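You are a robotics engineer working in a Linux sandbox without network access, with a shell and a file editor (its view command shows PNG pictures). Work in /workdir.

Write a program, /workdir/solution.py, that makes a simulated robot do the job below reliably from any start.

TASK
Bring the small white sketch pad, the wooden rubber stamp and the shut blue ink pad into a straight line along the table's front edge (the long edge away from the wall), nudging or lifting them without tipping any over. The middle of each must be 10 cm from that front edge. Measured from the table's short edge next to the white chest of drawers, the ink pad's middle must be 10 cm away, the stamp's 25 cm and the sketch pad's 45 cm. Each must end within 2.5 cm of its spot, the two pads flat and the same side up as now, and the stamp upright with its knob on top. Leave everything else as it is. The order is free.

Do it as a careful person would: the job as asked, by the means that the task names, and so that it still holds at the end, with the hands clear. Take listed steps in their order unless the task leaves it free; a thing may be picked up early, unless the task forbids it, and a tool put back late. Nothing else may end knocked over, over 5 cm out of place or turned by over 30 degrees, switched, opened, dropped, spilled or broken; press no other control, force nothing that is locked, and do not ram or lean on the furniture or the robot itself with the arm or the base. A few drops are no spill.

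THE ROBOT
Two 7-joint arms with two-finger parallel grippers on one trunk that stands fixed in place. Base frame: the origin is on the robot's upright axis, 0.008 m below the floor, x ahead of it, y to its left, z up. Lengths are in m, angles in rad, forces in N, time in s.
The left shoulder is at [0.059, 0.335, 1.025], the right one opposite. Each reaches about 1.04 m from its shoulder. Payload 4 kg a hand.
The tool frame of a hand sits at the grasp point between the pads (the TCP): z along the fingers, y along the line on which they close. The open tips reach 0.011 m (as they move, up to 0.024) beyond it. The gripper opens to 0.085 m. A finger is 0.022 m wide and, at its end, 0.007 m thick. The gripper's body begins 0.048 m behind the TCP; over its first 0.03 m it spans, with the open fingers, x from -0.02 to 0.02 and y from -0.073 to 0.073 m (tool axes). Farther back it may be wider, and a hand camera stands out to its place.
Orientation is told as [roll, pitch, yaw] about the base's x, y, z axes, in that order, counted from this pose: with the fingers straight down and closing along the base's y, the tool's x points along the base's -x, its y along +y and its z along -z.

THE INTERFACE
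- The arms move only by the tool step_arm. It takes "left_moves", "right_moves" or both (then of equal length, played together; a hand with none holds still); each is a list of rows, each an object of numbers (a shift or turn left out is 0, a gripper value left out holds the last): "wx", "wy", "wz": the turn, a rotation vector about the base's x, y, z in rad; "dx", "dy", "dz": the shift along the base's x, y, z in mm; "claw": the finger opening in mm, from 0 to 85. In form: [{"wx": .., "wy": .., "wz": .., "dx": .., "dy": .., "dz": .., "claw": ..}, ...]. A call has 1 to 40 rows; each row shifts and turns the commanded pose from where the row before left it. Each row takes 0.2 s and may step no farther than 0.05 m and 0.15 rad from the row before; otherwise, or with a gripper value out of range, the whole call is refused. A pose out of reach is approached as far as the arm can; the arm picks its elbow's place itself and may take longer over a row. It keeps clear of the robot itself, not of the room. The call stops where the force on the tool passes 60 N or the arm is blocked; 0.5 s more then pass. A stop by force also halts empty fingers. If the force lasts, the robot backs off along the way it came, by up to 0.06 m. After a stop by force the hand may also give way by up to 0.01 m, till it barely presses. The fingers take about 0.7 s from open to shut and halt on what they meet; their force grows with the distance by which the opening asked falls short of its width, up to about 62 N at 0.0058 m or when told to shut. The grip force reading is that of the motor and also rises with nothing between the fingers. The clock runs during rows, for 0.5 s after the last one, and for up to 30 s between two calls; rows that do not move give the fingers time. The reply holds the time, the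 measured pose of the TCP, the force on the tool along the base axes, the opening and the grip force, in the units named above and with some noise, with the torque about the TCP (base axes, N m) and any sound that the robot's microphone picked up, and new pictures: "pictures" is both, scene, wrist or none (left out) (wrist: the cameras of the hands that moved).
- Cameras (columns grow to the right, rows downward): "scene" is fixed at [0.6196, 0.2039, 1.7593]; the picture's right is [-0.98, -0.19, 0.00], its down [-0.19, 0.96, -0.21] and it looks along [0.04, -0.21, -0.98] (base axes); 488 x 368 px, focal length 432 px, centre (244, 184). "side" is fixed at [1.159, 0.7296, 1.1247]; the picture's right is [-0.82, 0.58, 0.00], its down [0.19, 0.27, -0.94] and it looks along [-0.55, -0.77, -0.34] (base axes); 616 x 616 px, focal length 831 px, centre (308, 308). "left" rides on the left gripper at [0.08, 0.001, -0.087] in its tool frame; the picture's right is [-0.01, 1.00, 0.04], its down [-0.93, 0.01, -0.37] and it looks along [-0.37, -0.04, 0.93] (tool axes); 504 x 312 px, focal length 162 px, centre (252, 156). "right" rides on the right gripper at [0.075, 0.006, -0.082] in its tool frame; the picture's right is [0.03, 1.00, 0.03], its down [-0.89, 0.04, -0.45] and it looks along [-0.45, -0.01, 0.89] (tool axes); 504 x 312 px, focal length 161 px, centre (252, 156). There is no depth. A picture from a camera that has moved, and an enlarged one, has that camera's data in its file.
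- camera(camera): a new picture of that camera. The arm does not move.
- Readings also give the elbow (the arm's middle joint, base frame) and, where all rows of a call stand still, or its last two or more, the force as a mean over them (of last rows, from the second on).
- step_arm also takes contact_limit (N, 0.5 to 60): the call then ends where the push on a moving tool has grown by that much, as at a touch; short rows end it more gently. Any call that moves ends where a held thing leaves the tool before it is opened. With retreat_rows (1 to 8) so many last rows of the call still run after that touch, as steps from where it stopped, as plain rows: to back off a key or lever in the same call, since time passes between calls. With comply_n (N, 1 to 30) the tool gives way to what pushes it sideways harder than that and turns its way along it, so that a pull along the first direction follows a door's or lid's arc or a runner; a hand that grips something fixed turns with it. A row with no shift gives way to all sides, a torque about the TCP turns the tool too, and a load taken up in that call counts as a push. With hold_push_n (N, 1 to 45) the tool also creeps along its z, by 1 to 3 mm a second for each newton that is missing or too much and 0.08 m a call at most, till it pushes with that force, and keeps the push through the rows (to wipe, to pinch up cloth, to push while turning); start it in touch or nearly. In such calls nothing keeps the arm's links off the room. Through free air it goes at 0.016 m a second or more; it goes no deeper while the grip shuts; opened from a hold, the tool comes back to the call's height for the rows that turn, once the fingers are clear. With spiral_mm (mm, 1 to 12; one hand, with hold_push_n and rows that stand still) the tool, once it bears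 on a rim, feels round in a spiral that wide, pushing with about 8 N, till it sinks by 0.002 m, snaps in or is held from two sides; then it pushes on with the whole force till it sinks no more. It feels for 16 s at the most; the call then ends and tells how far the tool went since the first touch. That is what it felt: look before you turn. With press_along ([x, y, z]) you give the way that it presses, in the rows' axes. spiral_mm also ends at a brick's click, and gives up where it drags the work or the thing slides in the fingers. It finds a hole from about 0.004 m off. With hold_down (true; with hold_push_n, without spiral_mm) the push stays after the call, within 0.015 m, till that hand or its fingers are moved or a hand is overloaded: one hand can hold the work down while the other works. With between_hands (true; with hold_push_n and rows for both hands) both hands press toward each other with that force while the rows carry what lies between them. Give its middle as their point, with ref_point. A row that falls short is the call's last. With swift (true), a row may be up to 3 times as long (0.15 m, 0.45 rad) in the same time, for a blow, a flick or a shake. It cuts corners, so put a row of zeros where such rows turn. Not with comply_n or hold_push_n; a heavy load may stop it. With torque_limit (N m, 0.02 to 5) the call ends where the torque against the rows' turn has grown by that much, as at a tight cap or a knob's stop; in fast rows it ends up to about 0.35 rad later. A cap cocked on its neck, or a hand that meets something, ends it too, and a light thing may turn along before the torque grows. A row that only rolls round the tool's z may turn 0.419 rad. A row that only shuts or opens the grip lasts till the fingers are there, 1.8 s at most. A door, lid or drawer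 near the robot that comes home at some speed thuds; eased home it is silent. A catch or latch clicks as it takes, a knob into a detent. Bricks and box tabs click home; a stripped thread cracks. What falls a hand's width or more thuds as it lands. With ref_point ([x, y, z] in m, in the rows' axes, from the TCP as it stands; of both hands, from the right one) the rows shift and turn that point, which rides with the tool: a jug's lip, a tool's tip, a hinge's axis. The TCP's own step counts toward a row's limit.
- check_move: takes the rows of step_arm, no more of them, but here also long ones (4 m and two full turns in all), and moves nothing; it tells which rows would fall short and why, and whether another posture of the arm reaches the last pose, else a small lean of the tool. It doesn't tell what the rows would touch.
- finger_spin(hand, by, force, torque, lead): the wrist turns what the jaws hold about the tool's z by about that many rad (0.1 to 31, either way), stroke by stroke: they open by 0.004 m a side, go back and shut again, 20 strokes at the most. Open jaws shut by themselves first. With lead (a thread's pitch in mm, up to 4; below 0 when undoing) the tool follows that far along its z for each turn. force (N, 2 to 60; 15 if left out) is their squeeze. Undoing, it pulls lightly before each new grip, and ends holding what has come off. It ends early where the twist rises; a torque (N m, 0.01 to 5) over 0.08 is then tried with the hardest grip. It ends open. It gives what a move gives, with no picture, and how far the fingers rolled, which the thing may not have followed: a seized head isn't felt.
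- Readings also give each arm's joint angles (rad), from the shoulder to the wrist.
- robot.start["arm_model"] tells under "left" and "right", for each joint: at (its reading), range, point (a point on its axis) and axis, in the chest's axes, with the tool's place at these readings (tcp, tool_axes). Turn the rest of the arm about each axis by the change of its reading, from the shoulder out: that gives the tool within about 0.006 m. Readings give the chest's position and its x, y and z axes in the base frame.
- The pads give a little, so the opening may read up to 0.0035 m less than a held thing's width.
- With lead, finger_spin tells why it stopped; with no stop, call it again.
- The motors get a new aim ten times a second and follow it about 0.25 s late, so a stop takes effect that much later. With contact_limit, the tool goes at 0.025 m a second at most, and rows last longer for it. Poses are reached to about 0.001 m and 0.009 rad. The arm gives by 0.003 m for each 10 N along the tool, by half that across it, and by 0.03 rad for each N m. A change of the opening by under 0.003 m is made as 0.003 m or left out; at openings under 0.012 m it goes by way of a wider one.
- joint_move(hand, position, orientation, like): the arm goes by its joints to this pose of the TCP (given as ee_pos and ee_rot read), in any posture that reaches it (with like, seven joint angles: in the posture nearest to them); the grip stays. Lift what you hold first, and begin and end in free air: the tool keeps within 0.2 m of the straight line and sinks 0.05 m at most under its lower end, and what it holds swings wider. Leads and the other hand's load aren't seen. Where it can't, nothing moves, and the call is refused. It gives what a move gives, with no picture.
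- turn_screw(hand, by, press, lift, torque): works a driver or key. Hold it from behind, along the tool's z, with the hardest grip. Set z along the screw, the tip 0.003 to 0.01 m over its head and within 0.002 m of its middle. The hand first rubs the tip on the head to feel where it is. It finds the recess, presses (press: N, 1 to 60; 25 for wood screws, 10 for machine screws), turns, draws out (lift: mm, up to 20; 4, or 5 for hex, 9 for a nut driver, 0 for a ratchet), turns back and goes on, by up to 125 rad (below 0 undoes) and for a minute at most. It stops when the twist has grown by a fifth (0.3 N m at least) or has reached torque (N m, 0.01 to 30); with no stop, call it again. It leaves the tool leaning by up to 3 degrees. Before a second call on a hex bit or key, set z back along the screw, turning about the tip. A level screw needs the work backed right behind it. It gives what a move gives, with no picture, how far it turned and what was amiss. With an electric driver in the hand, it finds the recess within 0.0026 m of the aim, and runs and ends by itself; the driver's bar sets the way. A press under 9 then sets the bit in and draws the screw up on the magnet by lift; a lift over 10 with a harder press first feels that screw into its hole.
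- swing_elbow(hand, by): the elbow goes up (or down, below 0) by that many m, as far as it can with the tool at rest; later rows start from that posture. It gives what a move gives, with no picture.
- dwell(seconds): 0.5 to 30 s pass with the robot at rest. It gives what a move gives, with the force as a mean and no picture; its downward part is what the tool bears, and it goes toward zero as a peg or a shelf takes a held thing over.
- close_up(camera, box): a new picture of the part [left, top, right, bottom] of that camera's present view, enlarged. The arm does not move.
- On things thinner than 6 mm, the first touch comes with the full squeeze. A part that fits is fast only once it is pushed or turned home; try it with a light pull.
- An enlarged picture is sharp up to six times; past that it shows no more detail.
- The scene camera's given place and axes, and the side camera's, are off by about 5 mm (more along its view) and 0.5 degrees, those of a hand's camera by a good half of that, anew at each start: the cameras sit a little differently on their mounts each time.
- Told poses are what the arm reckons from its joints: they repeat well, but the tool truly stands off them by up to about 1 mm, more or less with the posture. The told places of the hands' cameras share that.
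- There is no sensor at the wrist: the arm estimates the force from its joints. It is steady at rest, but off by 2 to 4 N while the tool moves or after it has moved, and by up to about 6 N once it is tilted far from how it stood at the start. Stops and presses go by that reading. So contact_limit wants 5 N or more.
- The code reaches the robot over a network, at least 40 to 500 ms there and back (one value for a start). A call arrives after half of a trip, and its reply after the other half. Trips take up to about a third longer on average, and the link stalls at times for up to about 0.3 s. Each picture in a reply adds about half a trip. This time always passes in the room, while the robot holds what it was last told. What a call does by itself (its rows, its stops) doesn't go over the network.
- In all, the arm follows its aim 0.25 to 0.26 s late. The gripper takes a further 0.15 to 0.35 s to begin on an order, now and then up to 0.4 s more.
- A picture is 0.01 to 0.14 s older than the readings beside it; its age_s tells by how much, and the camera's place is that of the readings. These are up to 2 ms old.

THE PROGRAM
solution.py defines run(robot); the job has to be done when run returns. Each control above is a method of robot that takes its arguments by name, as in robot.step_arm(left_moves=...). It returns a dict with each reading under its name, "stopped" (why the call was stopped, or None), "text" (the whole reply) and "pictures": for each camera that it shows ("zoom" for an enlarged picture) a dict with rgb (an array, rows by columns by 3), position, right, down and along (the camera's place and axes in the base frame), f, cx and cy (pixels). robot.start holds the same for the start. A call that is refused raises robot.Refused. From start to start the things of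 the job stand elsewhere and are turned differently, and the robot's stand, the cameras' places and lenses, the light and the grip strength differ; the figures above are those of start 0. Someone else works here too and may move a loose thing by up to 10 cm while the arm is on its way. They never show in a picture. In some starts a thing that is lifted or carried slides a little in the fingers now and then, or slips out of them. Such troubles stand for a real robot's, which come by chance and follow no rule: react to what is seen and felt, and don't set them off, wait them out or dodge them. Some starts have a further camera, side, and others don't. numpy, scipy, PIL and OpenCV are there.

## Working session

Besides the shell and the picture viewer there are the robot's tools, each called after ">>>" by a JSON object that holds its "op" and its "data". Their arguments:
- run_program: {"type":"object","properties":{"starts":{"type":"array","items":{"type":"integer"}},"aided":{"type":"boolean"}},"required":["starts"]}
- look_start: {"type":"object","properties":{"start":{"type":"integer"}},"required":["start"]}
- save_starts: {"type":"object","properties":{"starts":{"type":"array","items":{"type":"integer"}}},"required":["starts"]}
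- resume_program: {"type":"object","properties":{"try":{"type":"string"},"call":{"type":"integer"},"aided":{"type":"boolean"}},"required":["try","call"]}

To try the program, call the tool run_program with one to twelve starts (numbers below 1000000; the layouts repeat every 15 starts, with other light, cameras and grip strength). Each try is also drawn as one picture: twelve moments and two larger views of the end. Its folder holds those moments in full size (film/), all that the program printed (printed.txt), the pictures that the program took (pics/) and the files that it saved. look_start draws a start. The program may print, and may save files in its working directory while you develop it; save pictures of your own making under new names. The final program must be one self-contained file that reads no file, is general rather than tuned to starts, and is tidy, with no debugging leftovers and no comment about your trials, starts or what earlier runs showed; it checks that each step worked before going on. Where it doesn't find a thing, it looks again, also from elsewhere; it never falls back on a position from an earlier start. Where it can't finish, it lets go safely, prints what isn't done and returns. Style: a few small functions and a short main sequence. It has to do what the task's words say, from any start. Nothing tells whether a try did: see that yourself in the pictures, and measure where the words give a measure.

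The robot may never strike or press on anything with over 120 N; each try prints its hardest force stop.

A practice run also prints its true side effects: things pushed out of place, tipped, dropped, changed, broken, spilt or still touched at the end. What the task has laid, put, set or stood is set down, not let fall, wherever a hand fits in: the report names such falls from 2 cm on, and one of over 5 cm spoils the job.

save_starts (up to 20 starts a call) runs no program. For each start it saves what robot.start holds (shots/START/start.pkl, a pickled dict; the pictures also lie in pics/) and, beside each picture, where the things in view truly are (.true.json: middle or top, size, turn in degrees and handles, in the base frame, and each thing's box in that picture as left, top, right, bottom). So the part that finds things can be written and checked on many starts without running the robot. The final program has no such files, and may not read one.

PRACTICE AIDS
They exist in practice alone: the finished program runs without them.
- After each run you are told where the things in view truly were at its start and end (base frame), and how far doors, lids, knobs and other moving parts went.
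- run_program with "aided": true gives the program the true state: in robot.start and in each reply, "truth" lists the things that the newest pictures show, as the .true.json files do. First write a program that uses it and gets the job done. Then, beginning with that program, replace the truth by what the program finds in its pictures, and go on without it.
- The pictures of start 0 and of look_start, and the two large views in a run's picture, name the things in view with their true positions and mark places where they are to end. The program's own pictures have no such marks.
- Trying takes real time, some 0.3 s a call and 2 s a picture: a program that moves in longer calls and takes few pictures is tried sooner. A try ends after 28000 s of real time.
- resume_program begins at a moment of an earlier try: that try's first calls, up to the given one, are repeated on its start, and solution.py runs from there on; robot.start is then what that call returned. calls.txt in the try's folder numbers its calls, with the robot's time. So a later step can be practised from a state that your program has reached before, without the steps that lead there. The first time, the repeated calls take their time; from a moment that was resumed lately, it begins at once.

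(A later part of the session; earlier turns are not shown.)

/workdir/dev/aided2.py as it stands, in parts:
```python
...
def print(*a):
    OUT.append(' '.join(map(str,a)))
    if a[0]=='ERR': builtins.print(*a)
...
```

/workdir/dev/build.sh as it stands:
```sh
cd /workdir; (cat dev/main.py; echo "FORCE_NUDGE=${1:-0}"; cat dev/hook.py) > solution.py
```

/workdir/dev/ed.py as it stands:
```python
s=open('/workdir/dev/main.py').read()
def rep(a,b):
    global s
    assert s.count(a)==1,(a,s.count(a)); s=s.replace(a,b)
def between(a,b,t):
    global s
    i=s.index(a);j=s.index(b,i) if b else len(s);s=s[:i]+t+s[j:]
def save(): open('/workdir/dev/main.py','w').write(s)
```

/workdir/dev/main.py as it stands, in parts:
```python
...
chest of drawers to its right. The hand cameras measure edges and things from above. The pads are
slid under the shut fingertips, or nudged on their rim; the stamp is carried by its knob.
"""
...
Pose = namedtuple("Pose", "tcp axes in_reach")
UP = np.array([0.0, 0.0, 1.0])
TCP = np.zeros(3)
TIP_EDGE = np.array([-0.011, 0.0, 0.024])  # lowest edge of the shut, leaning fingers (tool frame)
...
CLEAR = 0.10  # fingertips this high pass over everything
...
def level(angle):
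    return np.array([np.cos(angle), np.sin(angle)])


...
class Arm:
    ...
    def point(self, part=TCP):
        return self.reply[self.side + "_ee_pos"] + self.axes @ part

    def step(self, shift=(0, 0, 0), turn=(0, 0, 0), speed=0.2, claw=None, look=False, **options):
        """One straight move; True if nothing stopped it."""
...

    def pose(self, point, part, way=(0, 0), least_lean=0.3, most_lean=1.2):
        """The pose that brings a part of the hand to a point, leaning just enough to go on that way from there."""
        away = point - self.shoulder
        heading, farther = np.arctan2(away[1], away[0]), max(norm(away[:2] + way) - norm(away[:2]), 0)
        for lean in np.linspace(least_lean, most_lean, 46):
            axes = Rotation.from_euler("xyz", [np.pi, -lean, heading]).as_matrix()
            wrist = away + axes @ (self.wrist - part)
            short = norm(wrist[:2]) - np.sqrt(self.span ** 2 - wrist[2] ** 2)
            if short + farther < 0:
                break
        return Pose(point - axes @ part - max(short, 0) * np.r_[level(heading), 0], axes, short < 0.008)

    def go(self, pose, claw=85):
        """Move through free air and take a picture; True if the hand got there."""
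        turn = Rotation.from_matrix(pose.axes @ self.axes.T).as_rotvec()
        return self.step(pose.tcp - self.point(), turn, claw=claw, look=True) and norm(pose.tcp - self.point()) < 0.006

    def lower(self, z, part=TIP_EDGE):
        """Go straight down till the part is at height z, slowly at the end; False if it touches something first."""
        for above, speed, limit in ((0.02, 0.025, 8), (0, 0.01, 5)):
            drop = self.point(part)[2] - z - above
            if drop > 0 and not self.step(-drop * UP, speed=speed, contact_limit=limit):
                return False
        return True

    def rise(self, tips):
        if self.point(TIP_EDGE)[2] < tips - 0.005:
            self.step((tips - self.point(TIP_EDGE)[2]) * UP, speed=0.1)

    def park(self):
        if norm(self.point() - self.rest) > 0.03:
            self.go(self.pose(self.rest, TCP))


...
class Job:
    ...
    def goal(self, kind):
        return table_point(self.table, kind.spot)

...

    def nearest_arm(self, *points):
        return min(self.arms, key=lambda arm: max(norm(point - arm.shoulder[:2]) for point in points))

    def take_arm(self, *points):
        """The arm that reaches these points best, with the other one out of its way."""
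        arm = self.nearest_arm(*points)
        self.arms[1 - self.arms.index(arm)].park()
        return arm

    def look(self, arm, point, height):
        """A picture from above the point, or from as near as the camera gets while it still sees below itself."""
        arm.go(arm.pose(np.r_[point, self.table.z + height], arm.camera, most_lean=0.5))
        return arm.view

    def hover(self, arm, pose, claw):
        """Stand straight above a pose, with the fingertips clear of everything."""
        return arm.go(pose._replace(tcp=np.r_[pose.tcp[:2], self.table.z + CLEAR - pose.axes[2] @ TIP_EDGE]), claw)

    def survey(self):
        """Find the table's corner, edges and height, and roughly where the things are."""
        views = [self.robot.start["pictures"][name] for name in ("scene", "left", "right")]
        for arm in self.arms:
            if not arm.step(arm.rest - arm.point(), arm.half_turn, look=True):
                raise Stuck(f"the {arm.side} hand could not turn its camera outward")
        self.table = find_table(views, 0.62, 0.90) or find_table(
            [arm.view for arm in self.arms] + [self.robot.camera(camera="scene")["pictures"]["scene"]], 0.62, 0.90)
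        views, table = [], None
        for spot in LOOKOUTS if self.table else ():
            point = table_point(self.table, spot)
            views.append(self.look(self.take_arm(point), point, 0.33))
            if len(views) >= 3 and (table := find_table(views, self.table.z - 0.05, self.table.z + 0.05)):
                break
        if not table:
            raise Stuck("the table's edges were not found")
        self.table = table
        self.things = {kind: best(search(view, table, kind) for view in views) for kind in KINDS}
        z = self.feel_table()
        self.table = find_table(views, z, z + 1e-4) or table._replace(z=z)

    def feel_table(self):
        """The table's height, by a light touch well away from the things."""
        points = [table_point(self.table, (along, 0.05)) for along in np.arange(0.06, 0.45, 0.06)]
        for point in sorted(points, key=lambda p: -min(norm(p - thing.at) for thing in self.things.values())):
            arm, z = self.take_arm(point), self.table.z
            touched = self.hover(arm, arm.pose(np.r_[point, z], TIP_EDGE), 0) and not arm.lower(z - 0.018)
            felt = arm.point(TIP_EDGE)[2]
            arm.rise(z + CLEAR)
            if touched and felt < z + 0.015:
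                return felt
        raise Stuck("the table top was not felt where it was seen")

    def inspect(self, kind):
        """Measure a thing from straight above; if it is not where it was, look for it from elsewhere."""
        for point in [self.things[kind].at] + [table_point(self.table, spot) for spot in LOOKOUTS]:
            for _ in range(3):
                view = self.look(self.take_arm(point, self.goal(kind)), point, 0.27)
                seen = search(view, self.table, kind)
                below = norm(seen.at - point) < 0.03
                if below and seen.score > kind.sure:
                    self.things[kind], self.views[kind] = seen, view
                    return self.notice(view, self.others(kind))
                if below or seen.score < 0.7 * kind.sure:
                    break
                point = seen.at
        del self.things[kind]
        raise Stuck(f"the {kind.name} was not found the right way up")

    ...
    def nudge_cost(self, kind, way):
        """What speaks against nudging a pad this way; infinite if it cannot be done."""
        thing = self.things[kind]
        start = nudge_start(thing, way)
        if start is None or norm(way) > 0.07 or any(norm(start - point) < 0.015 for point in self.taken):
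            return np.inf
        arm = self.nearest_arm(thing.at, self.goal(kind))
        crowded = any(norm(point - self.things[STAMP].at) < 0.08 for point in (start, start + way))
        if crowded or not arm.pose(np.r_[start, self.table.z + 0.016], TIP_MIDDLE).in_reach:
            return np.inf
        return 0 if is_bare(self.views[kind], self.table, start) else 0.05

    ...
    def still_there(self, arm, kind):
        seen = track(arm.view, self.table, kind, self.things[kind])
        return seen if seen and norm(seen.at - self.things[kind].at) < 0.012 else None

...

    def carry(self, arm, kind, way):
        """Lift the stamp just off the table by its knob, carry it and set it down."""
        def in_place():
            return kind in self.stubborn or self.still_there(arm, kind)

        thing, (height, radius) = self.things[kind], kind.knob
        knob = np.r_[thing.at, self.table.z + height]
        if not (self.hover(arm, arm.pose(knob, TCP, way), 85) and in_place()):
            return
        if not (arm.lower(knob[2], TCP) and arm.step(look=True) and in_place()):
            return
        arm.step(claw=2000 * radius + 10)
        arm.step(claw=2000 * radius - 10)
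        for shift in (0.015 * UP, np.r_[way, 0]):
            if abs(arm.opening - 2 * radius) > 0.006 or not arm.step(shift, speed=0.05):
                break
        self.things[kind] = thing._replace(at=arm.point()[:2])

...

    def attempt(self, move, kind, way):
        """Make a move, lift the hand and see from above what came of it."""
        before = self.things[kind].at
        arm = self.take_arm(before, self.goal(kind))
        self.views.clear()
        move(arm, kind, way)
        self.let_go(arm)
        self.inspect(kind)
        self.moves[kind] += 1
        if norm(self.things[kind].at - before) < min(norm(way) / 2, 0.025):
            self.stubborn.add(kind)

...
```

>>> {"op": "run_program", "data": {"starts": [60,90,93,104,119,97,100,94]}}

```text
start 60: the program ran to its end; ended at 322 s after 97 calls; force stops 0; side effects: none; picture: runs/014_start60/film.png
truly, at the start (base frame, m): sketch pad middle [0.936, 0.199, 0.775], turned -108.0 degrees; table front strip top [1.038, 0.369, 0.771], turned -133.0 degrees; rubber stamp middle [0.788, -0.074, 0.81], turned -163.0 degrees; ink pad middle [0.655, -0.205, 0.778], turned -103.0 degrees; ink pad lid middle [0.655, -0.205, 0.786], turned to -0.0 degrees (shut 0.0, open 178.0); graphite pencil middle [0.89, -0.185, 0.774], turned -49.0 degrees
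truly, at the end (base frame, m): sketch pad middle [0.814, 0.156, 0.775], turned -98.0 degrees; rubber stamp middle [0.671, 0.01, 0.81], turned -163.0 degrees; ink pad middle [0.578, -0.097, 0.778], turned -90.0 degrees; ink pad lid middle [0.578, -0.097, 0.786], turned to -0.0 degrees (shut 0.0, open 178.0)
truly, parts that move: ink pad lid turns from 0 (shut) to 178 (open) degrees: -0 at the start, -0 to -0 on the way, -0 at the end; notebook cover turns from 0 (shut) to 182 (open) degrees: 181.6 at the start, 181.6 to 181.6 on the way, 181.6 at the end
nu:skex4 nu:inkx5 ca:rubx1

start 90: the program ran to its end; ended at 275 s after 90 calls; force stops 0; side effects: none; picture: runs/014_start90/film.png
truly, at the start (base frame, m): sketch pad middle [0.936, 0.199, 0.775], turned -108.0 degrees; table front strip top [1.038, 0.369, 0.771], turned -133.0 degrees; rubber stamp middle [0.788, -0.074, 0.81], turned -163.0 degrees; ink pad middle [0.655, -0.205, 0.778], turned -103.0 degrees; ink pad lid middle [0.655, -0.205, 0.786], turned to -0.0 degrees (shut 0.0, open 178.0); graphite pencil middle [0.89, -0.185, 0.774], turned -49.0 degrees
truly, at the end (base frame, m): sketch pad middle [0.811, 0.162, 0.775], turned -106.0 degrees; table front strip top [1.038, 0.369, 0.771], turned -133.0 degrees; rubber stamp middle [0.672, 0.012, 0.81], turned -163.0 degrees; ink pad middle [0.576, -0.099, 0.778], turned -98.0 degrees; ink pad lid middle [0.576, -0.099, 0.786], turned to -0.0 degrees (shut 0.0, open 178.0)
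truly, parts that move: ink pad lid turns from 0 (shut) to 178 (open) degrees: -0 at the start, -0 to -0 on the way, -0 at the end; notebook cover turns from 0 (shut) to 182 (open) degrees: 181.6 at the start, 181.6 to 181.6 on the way, 181.6 at the end
nu:skex4 nu:inkx4 ca:rubx1

start 93: the program ran to its end; ended at 224 s after 67 calls; force stops 0; side effects: none; picture: runs/014_start93/film.png
truly, at the start (base frame, m): sketch pad middle [0.919, 0.134, 0.757], turned -112.0 degrees; table front strip top [1.052, 0.318, 0.753], turned -137.0 degrees; rubber stamp middle [0.761, -0.044, 0.792], turned -167.0 degrees; ink pad middle [0.626, -0.167, 0.759], turned -107.0 degrees; ink pad lid middle [0.626, -0.167, 0.768], turned to -0.0 degrees (shut 0.0, open 178.0); graphite pencil middle [0.863, -0.224, 0.756], turned -53.0 degrees; ruler middle [0.815, -0.453, 0.754], turned -43.0 degrees
truly, at the end (base frame, m): sketch pad middle [0.812, 0.132, 0.757], turned -98.0 degrees; table front strip top [1.052, 0.318, 0.753], turned -137.0 degrees; rubber stamp middle [0.66, -0.01, 0.792], turned -167.0 degrees; ink pad middle [0.554, -0.114, 0.759], turned -102.0 degrees; ink pad lid middle [0.554, -0.114, 0.768], turned to -0.0 degrees (shut 0.0, open 178.0)
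truly, parts that move: ink pad lid turns from 0 (shut) to 178 (open) degrees: -0 at the start, -0 to -0 on the way, -0 at the end; notebook cover turns from 0 (shut) to 182 (open) degrees: 181.6 at the start, 181.6 to 181.6 on the way, 181.6 at the end
nu:skex2 nu:inkx3 ca:rubx1

start 104: the program ran to its end; ended at 347 s after 107 calls; force stops 0; side effects: none; picture: runs/014_start104/film.png
truly, at the start (base frame, m): sketch pad middle [0.948, 0.146, 0.745], turned -115.0 degrees; table front strip top [1.04, 0.286, 0.74], turned -140.0 degrees; rubber stamp middle [0.831, -0.031, 0.779], turned -170.0 degrees; ink pad middle [0.62, -0.191, 0.747], turned -110.0 degrees; ink pad lid middle [0.62, -0.191, 0.754], turned to -0.0 degrees (shut 0.0, open 178.0); graphite pencil middle [0.827, -0.226, 0.744], turned -56.0 degrees; ruler middle [0.778, -0.423, 0.742], turned -34.0 degrees
truly, at the end (base frame, m): sketch pad middle [0.807, 0.12, 0.745], turned -96.0 degrees; table front strip top [1.04, 0.286, 0.74], turned -140.0 degrees; rubber stamp middle [0.652, -0.008, 0.779], turned -170.0 degrees; ink pad middle [0.536, -0.107, 0.747], turned -100.0 degrees; ink pad lid middle [0.536, -0.107, 0.755], turned to -0.0 degrees (shut 0.0, open 178.0)
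truly, parts that move: ink pad lid turns from 0 (shut) to 178 (open) degrees: -0 at the start, -0 to -0 on the way, -0 at the end; notebook cover turns from 0 (shut) to 182 (open) degrees: 181.6 at the start, 181.6 to 181.6 on the way, 181.6 at the end
nu:skex4 nu:inkx4 ca:rubx1 nu:skex1

start 119: the program ran to its end; ended at 259 s after 81 calls; force stops 0; side effects: none; picture: runs/014_start119/film.png
truly, at the start (base frame, m): sketch pad middle [0.948, 0.146, 0.745], turned -115.0 degrees; table front strip top [1.04, 0.286, 0.74], turned -140.0 degrees; rubber stamp middle [0.831, -0.031, 0.779], turned -170.0 degrees; ink pad middle [0.62, -0.191, 0.747], turned -110.0 degrees; ink pad lid middle [0.62, -0.191, 0.754], turned to -0.0 degrees (shut 0.0, open 178.0); ruler middle [0.778, -0.423, 0.742], turned -34.0 degrees
truly, at the end (base frame, m): sketch pad middle [0.806, 0.119, 0.745], turned -110.0 degrees; table front strip top [1.04, 0.286, 0.74], turned -140.0 degrees; rubber stamp middle [0.65, -0.009, 0.779], turned -170.0 degrees; ink pad middle [0.538, -0.106, 0.747], turned -99.0 degrees; ink pad lid middle [0.538, -0.106, 0.755], turned to -0.0 degrees (shut 0.0, open 178.0)
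truly, parts that move: ink pad lid turns from 0 (shut) to 178 (open) degrees: -0 at the start, -0 to -0 on the way, -0 at the end; notebook cover turns from 0 (shut) to 182 (open) degrees: 181.6 at the start, 181.6 to 181.6 on the way, 181.6 at the end
nu:skex3 nu:inkx4 ca:rubx1

start 97: the program ran to its end; ended at 419 s after 149 calls; force stops 0; side effects: stamp tipped; picture: runs/014_start97/film.png
truly, at the start (base frame, m): sketch pad middle [0.883, 0.184, 0.756], turned -105.0 degrees; table front strip top [0.996, 0.396, 0.751], turned -130.0 degrees; rubber stamp middle [0.786, 0.005, 0.79], turned -160.0 degrees; ink pad middle [0.7, -0.115, 0.758], turned -100.0 degrees; ink pad lid middle [0.7, -0.115, 0.765], turned to -0.0 degrees (shut 0.0, open 178.0); graphite pencil middle [0.875, -0.155, 0.755], turned -46.0 degrees; ruler middle [0.864, -0.311, 0.753], turned -34.0 degrees
truly, at the end (base frame, m): sketch pad middle [0.792, 0.192, 0.756], turned -103.0 degrees; rubber stamp middle [0.574, 0.02, 0.767], turned -49.0 degrees; ink pad middle [0.565, -0.087, 0.758], turned -98.0 degrees; ink pad lid middle [0.565, -0.087, 0.765], turned to -0.0 degrees (shut 0.0, open 178.0)
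truly, parts that move: ink pad lid turns from 0 (shut) to 178 (open) degrees: -0 at the start, -0 to -0 on the way, -0 at the end; notebook cover turns from 0 (shut) to 182 (open) degrees: 181.6 at the start, 181.6 to 181.6 on the way, 181.6 at the end
Stopped: the rubber stamp was not found the right way up
Not done: the rubber stamp is not known to be on its spot.
nu:skex2 nu:inkx3 ca:rubx6

start 100: the program ran to its end; ended at 296 s after 98 calls; force stops 0; side effects: none; picture: runs/014_start100/film.png
truly, at the start (base frame, m): sketch pad middle [0.864, 0.254, 0.743], turned -108.0 degrees; table front strip top [0.934, 0.39, 0.738], turned -133.0 degrees; rubber stamp middle [0.679, 0.006, 0.777], turned -163.0 degrees; ink pad middle [0.607, -0.096, 0.745], turned -103.0 degrees; ink pad lid middle [0.607, -0.096, 0.752], turned to -0.0 degrees (shut 0.0, open 178.0); graphite pencil middle [0.788, -0.145, 0.742], turned -49.0 degrees; ruler middle [0.793, -0.345, 0.74], turned -25.0 degrees
truly, at the end (base frame, m): sketch pad middle [0.724, 0.201, 0.743], turned -99.0 degrees; table front strip top [0.934, 0.39, 0.738], turned -133.0 degrees; rubber stamp middle [0.585, 0.045, 0.777], turned -163.0 degrees; ink pad middle [0.484, -0.067, 0.745], turned -94.0 degrees; ink pad lid middle [0.484, -0.067, 0.752], turned to -0.0 degrees (shut 0.0, open 178.0)
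truly, parts that move: ink pad lid turns from 0 (shut) to 178 (open) degrees: -0 at the start, -0 to -0 on the way, -0 at the end; notebook cover turns from 0 (shut) to 182 (open) degrees: 181.6 at the start, 181.6 to 181.6 on the way, 181.6 at the end
nu:skex6 nu:inkx3 ca:rubx1

start 94: the program ran to its end; ended at 289 s after 86 calls; force stops 0; side effects: none; picture: runs/014_start94/film.png
truly, at the start (base frame, m): sketch pad middle [0.72, 0.131, 0.751], turned -108.0 degrees; table front strip top [0.939, 0.407, 0.747], turned -133.0 degrees; rubber stamp middle [0.635, -0.039, 0.786], turned -163.0 degrees; ink pad middle [0.531, -0.156, 0.753], turned -103.0 degrees; ink pad lid middle [0.531, -0.156, 0.761], turned to -0.0 degrees (shut 0.0, open 178.0); ruler middle [0.744, -0.28, 0.748], turned -73.0 degrees; graphite pencil middle [0.795, -0.138, 0.75], turned -49.0 degrees
truly, at the end (base frame, m): sketch pad middle [0.72, 0.197, 0.751], turned -110.0 degrees; rubber stamp middle [0.584, 0.058, 0.786], turned -162.0 degrees; ink pad middle [0.482, -0.055, 0.753], turned -93.0 degrees; ink pad lid middle [0.482, -0.055, 0.761], turned to -0.0 degrees (shut 0.0, open 178.0); ruler middle [0.744, -0.28, 0.748], turned -73.0 degrees
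truly, parts that move: ink pad lid turns from 0 (shut) to 178 (open) degrees: -0 at the start, -0 to -0 on the way, -0 at the end
nu:skex2 nu:inkx2 ca:rubx1 nu:inkx1 ca:rubx1
```

```bash
cd /workdir && awk '/CARRY/{f=1} f{print}' runs/014_start97/out.txt | grep -v notice | cut -c1-190 | sed 's/  */ /g; s/rubber stamp//; s/stopped in row/stop/; s/the force on the tool changed by.*/force/' | head -100
```

```text
CARRY  [-0.123 0.027]
 t=170.6 l [ 39 -22 -42] tip [0.7824 0.0036 0.8505] lean 0.30 F [-1.0, -0.8, -0.7] w 0.0851 
 track  sc 0.43 at [0.787 0.002] yaw 18 size [61. 30.]
 t=173.3 l [ 0 0 -43] tip [0.7822 0.003 0.8076] lean 0.30 F [-1.0, -1.2, -0.6] w 0.0851 
 t=176.1 l [ 0 0 -21] tip [0.782 0.0028 0.7866] lean 0.30 F [-0.5, -0.6, 0.6] w 0.0851 
 t=177.3 l [0 0 0] tip [0.782 0.0027 0.7866] lean 0.30 F [-0.3, -0.7, 0.4] w 0.0851 
 track  sc 0.44 at [0.788 0.002] yaw 19 size [61. 30.]
 t=178.9 l [0 0 0] tip [0.7819 0.0027 0.7865] lean 0.30 F [-0.6, -0.8, 0.4] w 0.0409 
 t=180.1 l [0 0 0] tip [0.7819 0.0027 0.7867] lean 0.30 F [-0.4, -0.8, 0.6] w 0.0308 
 t=181.1 l [ 0 0 15] tip [0.7819 0.003 0.8018] lean 0.30 F [-0.7, -0.7, -1.1] w 0.0308 
 t=184.5 l [-123 27 0] tip [0.6584 0.0305 0.8019] lean 0.30 F [0.6, -1.3, -1.9] w 0.0301 
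 t=185.1 l [ 0 0 -17] tip [0.6587 0.0303 0.801 ] lean 0.30 F [0.1, -1.4, 0.2] w 0.0212 stop 1 (left hand): the held thing left the tool; the commanded pose is now the 
 t=186.1 l [0 0 0] tip [0.6587 0.0303 0.8009] lean 0.30 F [0.0, -1.4, 0.3] w 0.0272 
 t=187.9 l [0 0 0] tip [0.6587 0.0304 0.8009] lean 0.30 F [0.1, -1.4, 0.2] w 0.0851 
 t=189.1 l [ 0 0 50] tip [0.6585 0.0299 0.8519] lean 0.30 F [-0.2, -1.5, -0.5] w 0.0851 
 t=190.5 l [-48 21 40] tip [0.6108 0.0515 0.892 ] lean 0.30 F [-0.9, -0.4, -0.1] w 0.0851 
 search  sc 0.22 at [0.578 0.01 ] yaw 34 size [72. 35.]
 t=193.3 l [-81 -16 0] tip [0.5306 0.0355 0.8923] lean 0.30 F [-0.2, -1.9, -0.2] w 0.0851 
 search  sc 0.15 at [0.566 0.006] yaw 23 size [70. 30.]
 t=196.9 l [246 125 0] tip [0.7755 0.159 0.8922] lean 0.30 F [-0.2, -1.3, 0.4] w 0.0851 
 search  sc 0.13 at [0.773 0.284] yaw 42 size [54. 27.]
 t=200.0 l [-57 126 0] tip [0.7188 0.2845 0.8922] lean 0.30 F [-1.3, -1.6, 0.0] w 0.0851 
 search  sc 0.07 at [0.702 0.153] yaw -29 size [64. 27.]
 t=203.8 l [-283 51 136] tip [0.435 0.3356 1.029 ] lean 0.30 F [0.7, -2.1, 0.1] w 0.0851 
 t=206.9 r [ 244 249 -136] tip [ 0.681 -0.0867 0.8932] lean 0.30 F [0.3, 0.3, -0.4] w 0.0851 
 search  sc 0.13 at [0.601 0.029] yaw -49 size [72. 27.]
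 t=211.1 r [-245 -250 135] tip [ 0.4353 -0.3361 1.0275] lean 0.30 F [1.0, 0.9, 0.9] w 0.0851 
 t=214.0 l [ 116 -284 -137] tip [0.551 0.0523 0.8921] lean 0.30 F [-0.7, -0.1, -0.6] w 0.0851 
 search  sc 0.17 at [0.572 0.009] yaw 19 size [61. 32.]
 t=216.5 l [-28 -17 0] tip [0.5237 0.0363 0.8918] lean 0.30 F [-0.4, -1.3, 0.0] w 0.0851 
 search  sc 0.16 at [0.581 0.012] yaw 43 size [72. 34.]
CARRY  [0.094 0.035]
 t=221.4 l [ 54 -23 -41] tip [0.5776 0.0131 0.8514] lean 0.30 F [-2.3, -0.7, -0.5] w 0.0851 
 track  sc 0.26 at [0.575 0.017] yaw 42 size [72. 34.]
 t=224.0 l [ 0 0 -44] tip [0.5776 0.0133 0.8071] lean 0.30 F [-1.4, -0.7, 0.2] w 0.0851 
 t=226.8 l [ 0 0 -20] tip [0.5774 0.0139 0.7873] lean 0.30 F [-0.8, -0.7, 0.0] w 0.0851 
 t=228.0 l [0 0 0] tip [0.5776 0.0137 0.7878] lean 0.30 F [-0.8, -0.9, 0.2] w 0.0851 
 track  sc 0.31 at [0.565 0.027] yaw 50 size [72. 34.]
 t=229.6 l [ 0 0 63] tip [0.5779 0.0141 0.8517] lean 0.30 F [-1.3, -0.3, -0.9] w 0.0851 
 t=231.0 l [-46 23 40] tip [0.5318 0.0373 0.8916] lean 0.30 F [-0.8, -0.5, 0.1] w 0.0851 
 search  sc 0.15 at [0.566 0.007] yaw 22 size [70. 32.]
 t=234.7 l [245 123 1] tip [0.7759 0.1588 0.8919] lean 0.29 F [-1.3, -1.1, -0.4] w 0.0851 
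 search  sc 0.11 at [0.75 0.038] yaw -14 size [72. 37.]
 t=239.1 l [-340 177 137] tip [0.4357 0.3344 1.0291] lean 0.30 F [-1.4, -2.4, -1.6] w 0.0851 
 t=242.2 r [ 245 250 -135] tip [ 0.6805 -0.0867 0.8927] lean 0.30 F [0.9, 0.7, -0.1] w 0.0851 
 search  sc 0.12 at [ 0.516 -0.044] yaw -20 size [53. 37.]
 t=246.4 r [-244 -250 136] tip [ 0.4358 -0.3355 1.0293] lean 0.30 F [1.4, 0.5, -0.1] w 0.0851 
 t=249.5 l [ 35 -348 -137] tip [ 0.4715 -0.0111 0.8917] lean 0.30 F [-0.6, -1.0, -0.2] w 0.0851 
 search  sc 0.16 at [0.563 0.018] yaw 52 size [66. 37.]
 t=252.2 l [44 56 0] tip [0.5149 0.0446 0.8925] lean 0.30 F [-0.9, -1.0, -0.3] w 0.0851 
 search  sc 0.15 at [0.58 0.013] yaw 49 size [72. 30.]
 t=255.1 l [ -35 -100 0] tip [ 0.4805 -0.0545 0.892 ] lean 0.30 F [-0.8, -0.7, -0.1] w 0.0851 
 search  sc 0.14 at [0.571 0.02 ] yaw 50 size [56. 29.]
 t=257.9 l [ 42 101 0] tip [0.5233 0.0466 0.8919] lean 0.31 F [-0.8, -1.9, -0.1] w 0.0851 
 search  sc 0.18 at [0.566 0.007] yaw 26 size [70. 30.]
CARRY  [0.096 0.022]
 t=262.8 l [ 40 -38 -41] tip [0.5633 0.0089 0.8514] lean 0.30 F [-1.7, -0.7, 0.0] w 0.0851 
 t=265.3 l [ 0 0 -44] tip [0.5628 0.008 0.8072] lean 0.30 F [0.0, -0.8, 0.5] w 0.0851 
 t=268.1 l [ 0 0 -20] tip [0.5628 0.0089 0.7875] lean 0.30 F [0.2, -1.7, 1.4] w 0.0851 
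 t=269.3 l [0 0 0] tip [0.563 0.0086 0.7879] lean 0.30 F [0.2, -1.5, 1.4] w 0.0851 
 t=270.8 l [0 0 0] tip [0.5629 0.0084 0.788 ] lean 0.30 F [0.0, -1.3, 0.9] w 0.0409 
 t=272.2 l [0 0 0] tip [0.5629 0.0084 0.788 ] lean 0.30 F [0.1, -1.5, 0.9] w 0.0209 
 t=273.4 l [0 0 0] tip [0.5629 0.0084 0.788 ] lean 0.30 F [0.0, -1.4, 0.8] w 0.0268 
 t=275.0 l [0 0 0] tip [0.5629 0.0084 0.788 ] lean 0.30 F [0.1, -1.5, 0.9] w 0.0851 
 t=276.4 l [ 0 0 63] tip [0.5629 0.0088 0.8513] lean 0.30 F [-0.5, -1.4, 0.4] w 0.0851 
 t=277.9 l [-45 25 41] tip [0.5183 0.0334 0.8919] lean 0.30 F [-0.9, -0.6, 0.1] w 0.0851 
 search  sc 0.16 at [0.581 0.011] yaw 43 size [72. 34.]
CARRY  [0.056 0.021]
 t=283.1 l [ 60 -20 -41] tip [0.5785 0.0136 0.851 ] lean 0.30 F [-1.1, -1.1, -0.4] w 0.0851 
 t=285.6 l [ 0 0 -44] tip [0.578 0.0135 0.8069] lean 0.30 F [-0.6, -0.6, 0.5] w 0.0851 
 t=288.2 l [ 0 0 -20] tip [0.5782 0.0133 0.7868] lean 0.30 F [-0.8, -1.3, -0.1] w 0.0851 
 t=289.4 l [0 0 0] tip [0.5784 0.0134 0.7872] lean 0.30 F [-0.7, -1.3, 0.1] w 0.0851 
 t=290.9 l [0 0 0] tip [0.5784 0.0134 0.7872] lean 0.30 F [-0.6, -1.5, 0.2] w 0.0412 
 t=292.3 l [0 0 0] tip [0.5784 0.0134 0.7872] lean 0.30 F [-0.7, -1.4, 0.0] w 0.0212 
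 t=293.6 l [0 0 0] tip [0.5784 0.0134 0.7872] lean 0.30 F [-0.5, -1.5, 0.2] w 0.0272 
 t=295.0 l [0 0 0] tip [0.5784 0.0134 0.7872] lean 0.30 F [-0.6, -1.4, 0.2] w 0.0851 
 t=296.4 l [ 0 0 64] tip [0.5775 0.0137 0.8507] lean 0.30 F [-0.5, -2.3, -1.0] w 0.0851 
 t=297.8 l [-45 24 41] tip [0.5337 0.0378 0.8922] lean 0.30 F [-1.2, -1.7, -0.3] w 0.0851 
 search  sc 0.17 at [0.566 0.007] yaw 23 size [70. 30.]
CARRY  [0.097 0.023]
 t=303.1 l [ 29 -29 -41] tip [0.5627 0.0083 0.8513] lean 0.30 F [-1.1, -1.1, 0.8] w 0.0851 
 t=305.6 l [ 0 0 -44] tip [0.5631 0.0077 0.8072] lean 0.30 F [-0.7, -1.3, -0.2] w 0.0851 
 t=308.4 l [ 0 0 -20] tip [0.5625 0.0084 0.7873] lean 0.30 F [-1.0, -1.8, -0.3] w 0.0851 
 t=309.6 l [0 0 0] tip [0.5627 0.0081 0.7878] lean 0.30 F [-1.2, -1.7, -0.4] w 0.0851 
 t=311.1 l [0 0 0] tip [0.5626 0.0082 0.7877] lean 0.30 F [-1.0, -1.6, -0.4] w 0.0416 
 t=312.5 l [0 0 0] tip [0.5626 0.0082 0.7877] lean 0.30 F [-1.1, -1.9, -0.4] w 0.0216 
 t=313.5 l [0 0 0] tip [0.5626 0.0082 0.7877] lean 0.30 F [-1.1, -1.7, -0.4] w 0.0275 
 t=315.1 l [0 0 0] tip [0.5626 0.0081 0.7877] lean 0.30 F [-1.1, -1.7, -0.5] w 0.0851 
 t=316.5 l [ 0 0 64] tip [0.5628 0.0086 0.8518] lean 0.30 F [-1.3, -1.2, -0.2] w 0.0851 
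 t=317.9 l [-45 25 40] tip [0.5174 0.0329 0.8913] lean 0.30 F [-0.6, -0.3, -0.4] w 0.0851 
 search  sc 0.16 at [0.581 0.012] yaw 42 size [72. 34.]
 t=321.8 l [259 127 1] tip [0.7762 0.1592 0.892 ] lean 0.31 F [-0.9, -1.5, -0.7] w 0.0851 
 search  sc 0.10 at [0.75 0.038] yaw -14 size [70. 37.]
 t=326.4 l [-340 177 137] tip [0.4365 0.3352 1.0291] lean 0.30 F [-0.9, -1.3, -0.8] w 0.0851 
 t=329.5 r [ 245 250 -136] tip [ 0.6819 -0.0867 0.8925] lean 0.30 F [0.8, 0.9, -0.2] w 0.0851 
 search  sc 0.10 at [0.599 0.026] yaw -51 size [72. 35.]
 t=333.8 r [-245 -250 136] tip [ 0.4358 -0.3358 1.0286] lean 0.30 F [0.2, 2.5, 0.1] w 0.0851 
 t=337.1 l [ 43 -392 -137] tip [ 0.4804 -0.0537 0.892 ] lean 0.30 F [-0.1, -1.7, -0.9] w 0.0851 
 search  sc 0.15 at [0.571 0.021] yaw 50 size [56. 29.]
 t=340.0 l [ 43 101 0] tip [0.5222 0.0467 0.893 ] lean 0.30 F [-1.7, -2.0, -0.2] w 0.0851 
```

View /workdir/runs/014_start97/film.png

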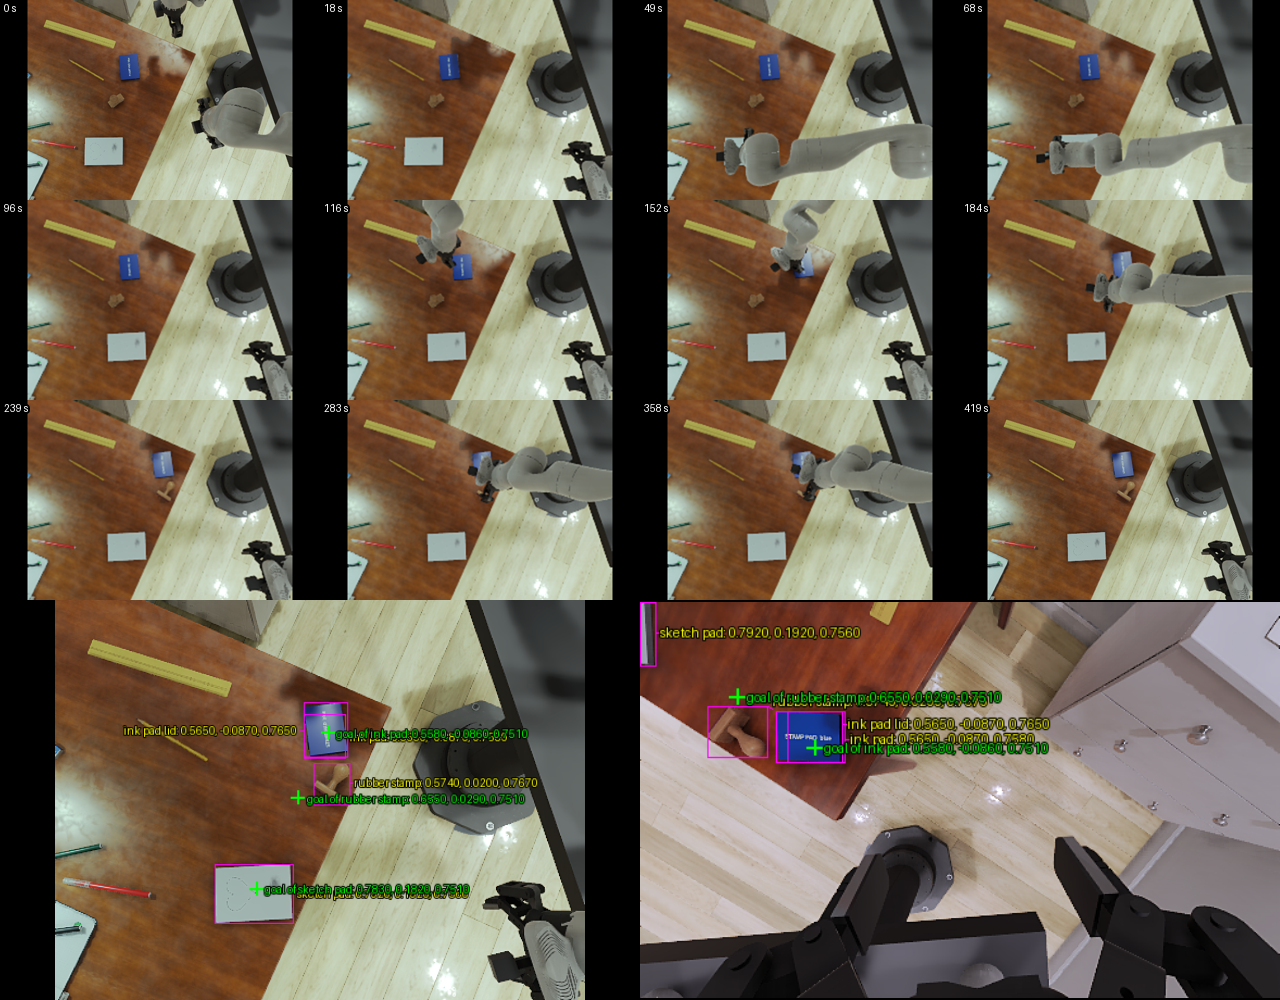

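```bash
cd /workdir/dev && cp main.py main_v2.py && python3 - <<'EOF'
from ed import *
between("    def pose(self","    def go(self",'''    def bearing(self, point):
        return np.arctan2(point[1] - self.shoulder[1], point[0] - self.shoulder[0])

    def pose(self, point, part, way=(0, 0), least_lean=0.3, most_lean=1.2, swing=0.0):
        """The pose that brings a part of the hand to a point, leaning just enough to go on that way from there."""
        away, bearing = point - self.shoulder, self.bearing(point)
        farther = max(norm(away[:2] + way) - norm(away[:2]), 0)
        for lean in np.linspace(least_lean, most_lean, 46):
            axes = Rotation.from_euler("xyz", [np.pi, -lean, bearing + swing]).as_matrix()
            wrist = away + axes @ (self.wrist - part)
            short = norm(wrist[:2]) - np.sqrt(self.span ** 2 - wrist[2] ** 2)
            if short + farther < 0:
                break
        return Pose(point - axes @ part - max(short, 0) * np.r_[level(bearing), 0], axes, short < 0.008)

''')
between("    def carry(self","    def attempt(self",'''    def grasp(self, arm, kind, way):
        """Pose and width to hold the stamp by its block's flat sides, or by its knob where they are walled in."""
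        thing, z = self.things[kind], self.table.z
        if self.is_taken(thing.at):
            return arm.pose(np.r_[thing.at, z + kind.knob[0]], TCP, way), 2 * kind.knob[1]
        quarters, swing = divmod(thing.yaw - arm.bearing(thing.at) + np.pi / 4, np.pi / 2)
        pose = arm.pose(np.r_[thing.at, z + 0.002], TIP_EDGE, way, least_lean=0.9, swing=swing - np.pi / 4)
        return pose, kind.size[0 if quarters % 2 else 1]

    def carry(self, arm, kind, way):
        """Lift the stamp just off the table, carry it slowly and set it down."""
        def in_place():
            return kind in self.stubborn or self.still_there(arm, kind)

        thing, (pose, width) = self.things[kind], self.grasp(arm, kind, way)
        if not (self.hover(arm, pose, min(1000 * width + 32, 85)) and in_place()):
            return
        if not arm.lower(pose.tcp[2], TCP):
            self.taken.append(thing.at)
            return
        if not (arm.step(look=True) and in_place() and (held := arm.grip(width))):
            return
        for shift in (0.01 * UP, np.r_[way, 0]):
            if not arm.step(shift, speed=0.03) or arm.opening < held - 0.0015:
                break
        if arm.opening > held - 0.0015:
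            arm.lower(pose.tcp[2] - 0.001, TCP)
        self.things[kind] = thing._replace(at=thing.at + (arm.point() - pose.tcp)[:2])

    def let_go(self, arm):
        """Ease the fingers off what they may hold, and lift the hand clear."""
        if 0.01 < arm.opening < 0.075:
            arm.step(claw=1000 * arm.opening + 6)
            arm.step(claw=min(1000 * arm.opening + 26, 85))
        arm.rise(self.table.z + CLEAR)

''')
rep("    def rise(self",'''    def grip(self, width):
        """Hold a thing of about this width gently; the opening then, or None if nothing like it is there."""
        self.step(claw=1000 * width + 8)
        self.step(claw=1000 * width - 10)
        if abs(self.opening - width) > 0.007:
            return None
        self.step(claw=1000 * self.opening - 3)
        return self.opening

    def rise(self''')
rep("or any(norm(start - point) < 0.015 for point in self.taken):","or self.is_taken(start):")
between("    def nearest_arm(self","    def look(self",'''    def is_taken(self, point):
        return any(norm(point - taken) < 0.015 for taken in self.taken)

    def nearest_arm(self, *points):
        return min(self.arms, key=lambda arm: max(norm(point - arm.shoulder[:2]) for point in points))

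    def arm_for(self, kind):
        """The nearer arm for a pad; for the stamp, the one that points more along its block."""
        thing = self.things[kind]
        if kind.knob:
            return max(self.arms, key=lambda arm: abs(np.cos(thing.yaw - arm.bearing(thing.at))))
        return self.nearest_arm(thing.at, self.goal(kind))

    def make_room(self, arm):
        self.arms[1 - self.arms.index(arm)].park()

''')
rep("""        arm.go(arm.pose(np.r_[point, self.table.z + height]""","""        self.make_room(arm)
        arm.go(arm.pose(np.r_[point, self.table.z + height]""")
rep("""        return arm.go(pose._replace(""","""        self.make_room(arm)
        return arm.go(pose._replace(""")
rep("self.look(self.take_arm(point), point, 0.33)","self.look(self.nearest_arm(point), point, 0.33)")
rep("arm, z = self.take_arm(point), self.table.z","arm, z = self.nearest_arm(point), self.table.z")
rep("self.look(self.take_arm(point, self.goal(kind)), point, 0.27)","self.look(self.arm_for(kind), point, 0.27)")
rep("""        arm = self.nearest_arm(thing.at, self.goal(kind))
        crowded""","        crowded")
rep("not arm.pose(np.r_[start, self.table.z + 0.016]","not self.arm_for(kind).pose(np.r_[start, self.table.z + 0.016]")
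rep("""        before = self.things[kind].at
        arm = self.take_arm(before, self.goal(kind))
""","""        arm, before = self.arm_for(kind), self.things[kind].at
""")
rep("the stamp is carried by its knob.","the stamp is lifted and carried.")
save()
EOF
cd .. && sh dev/build.sh 0 && python3 -c "import solution" && awk 'length>120' dev/main.py; grep -n take_arm dev/main.py; cat runs/014*/out.txt | grep notice | python3 -c "
import sys,re,collections
D=collections.defaultdict(list)
for l in sys.stdin:
    D[l.split()[1],int(l.split()[-1])>20].append(float(l.split()[4]))
for k in sorted(D):print(k,len(D[k]),sorted(D[k])[len(D[k])//2],sorted(D[k])[-5:])"
```

```text
('ink', False) 21 0.57 [0.69, 0.69, 0.7, 0.7, 0.7]
('ink', True) 49 0.01 [0.33, 0.34, 0.35, 0.37, 0.37]
('rubber', False) 34 0.23 [0.26, 0.26, 0.26, 0.27, 0.28]
('rubber', True) 58 0.1 [0.13, 0.13, 0.14, 0.14, 0.15]
('sketch', False) 11 0.72 [0.76, 0.76, 0.76, 0.78, 0.79]
('sketch', True) 57 0.09 [0.17, 0.22, 0.23, 0.27, 0.28]
```

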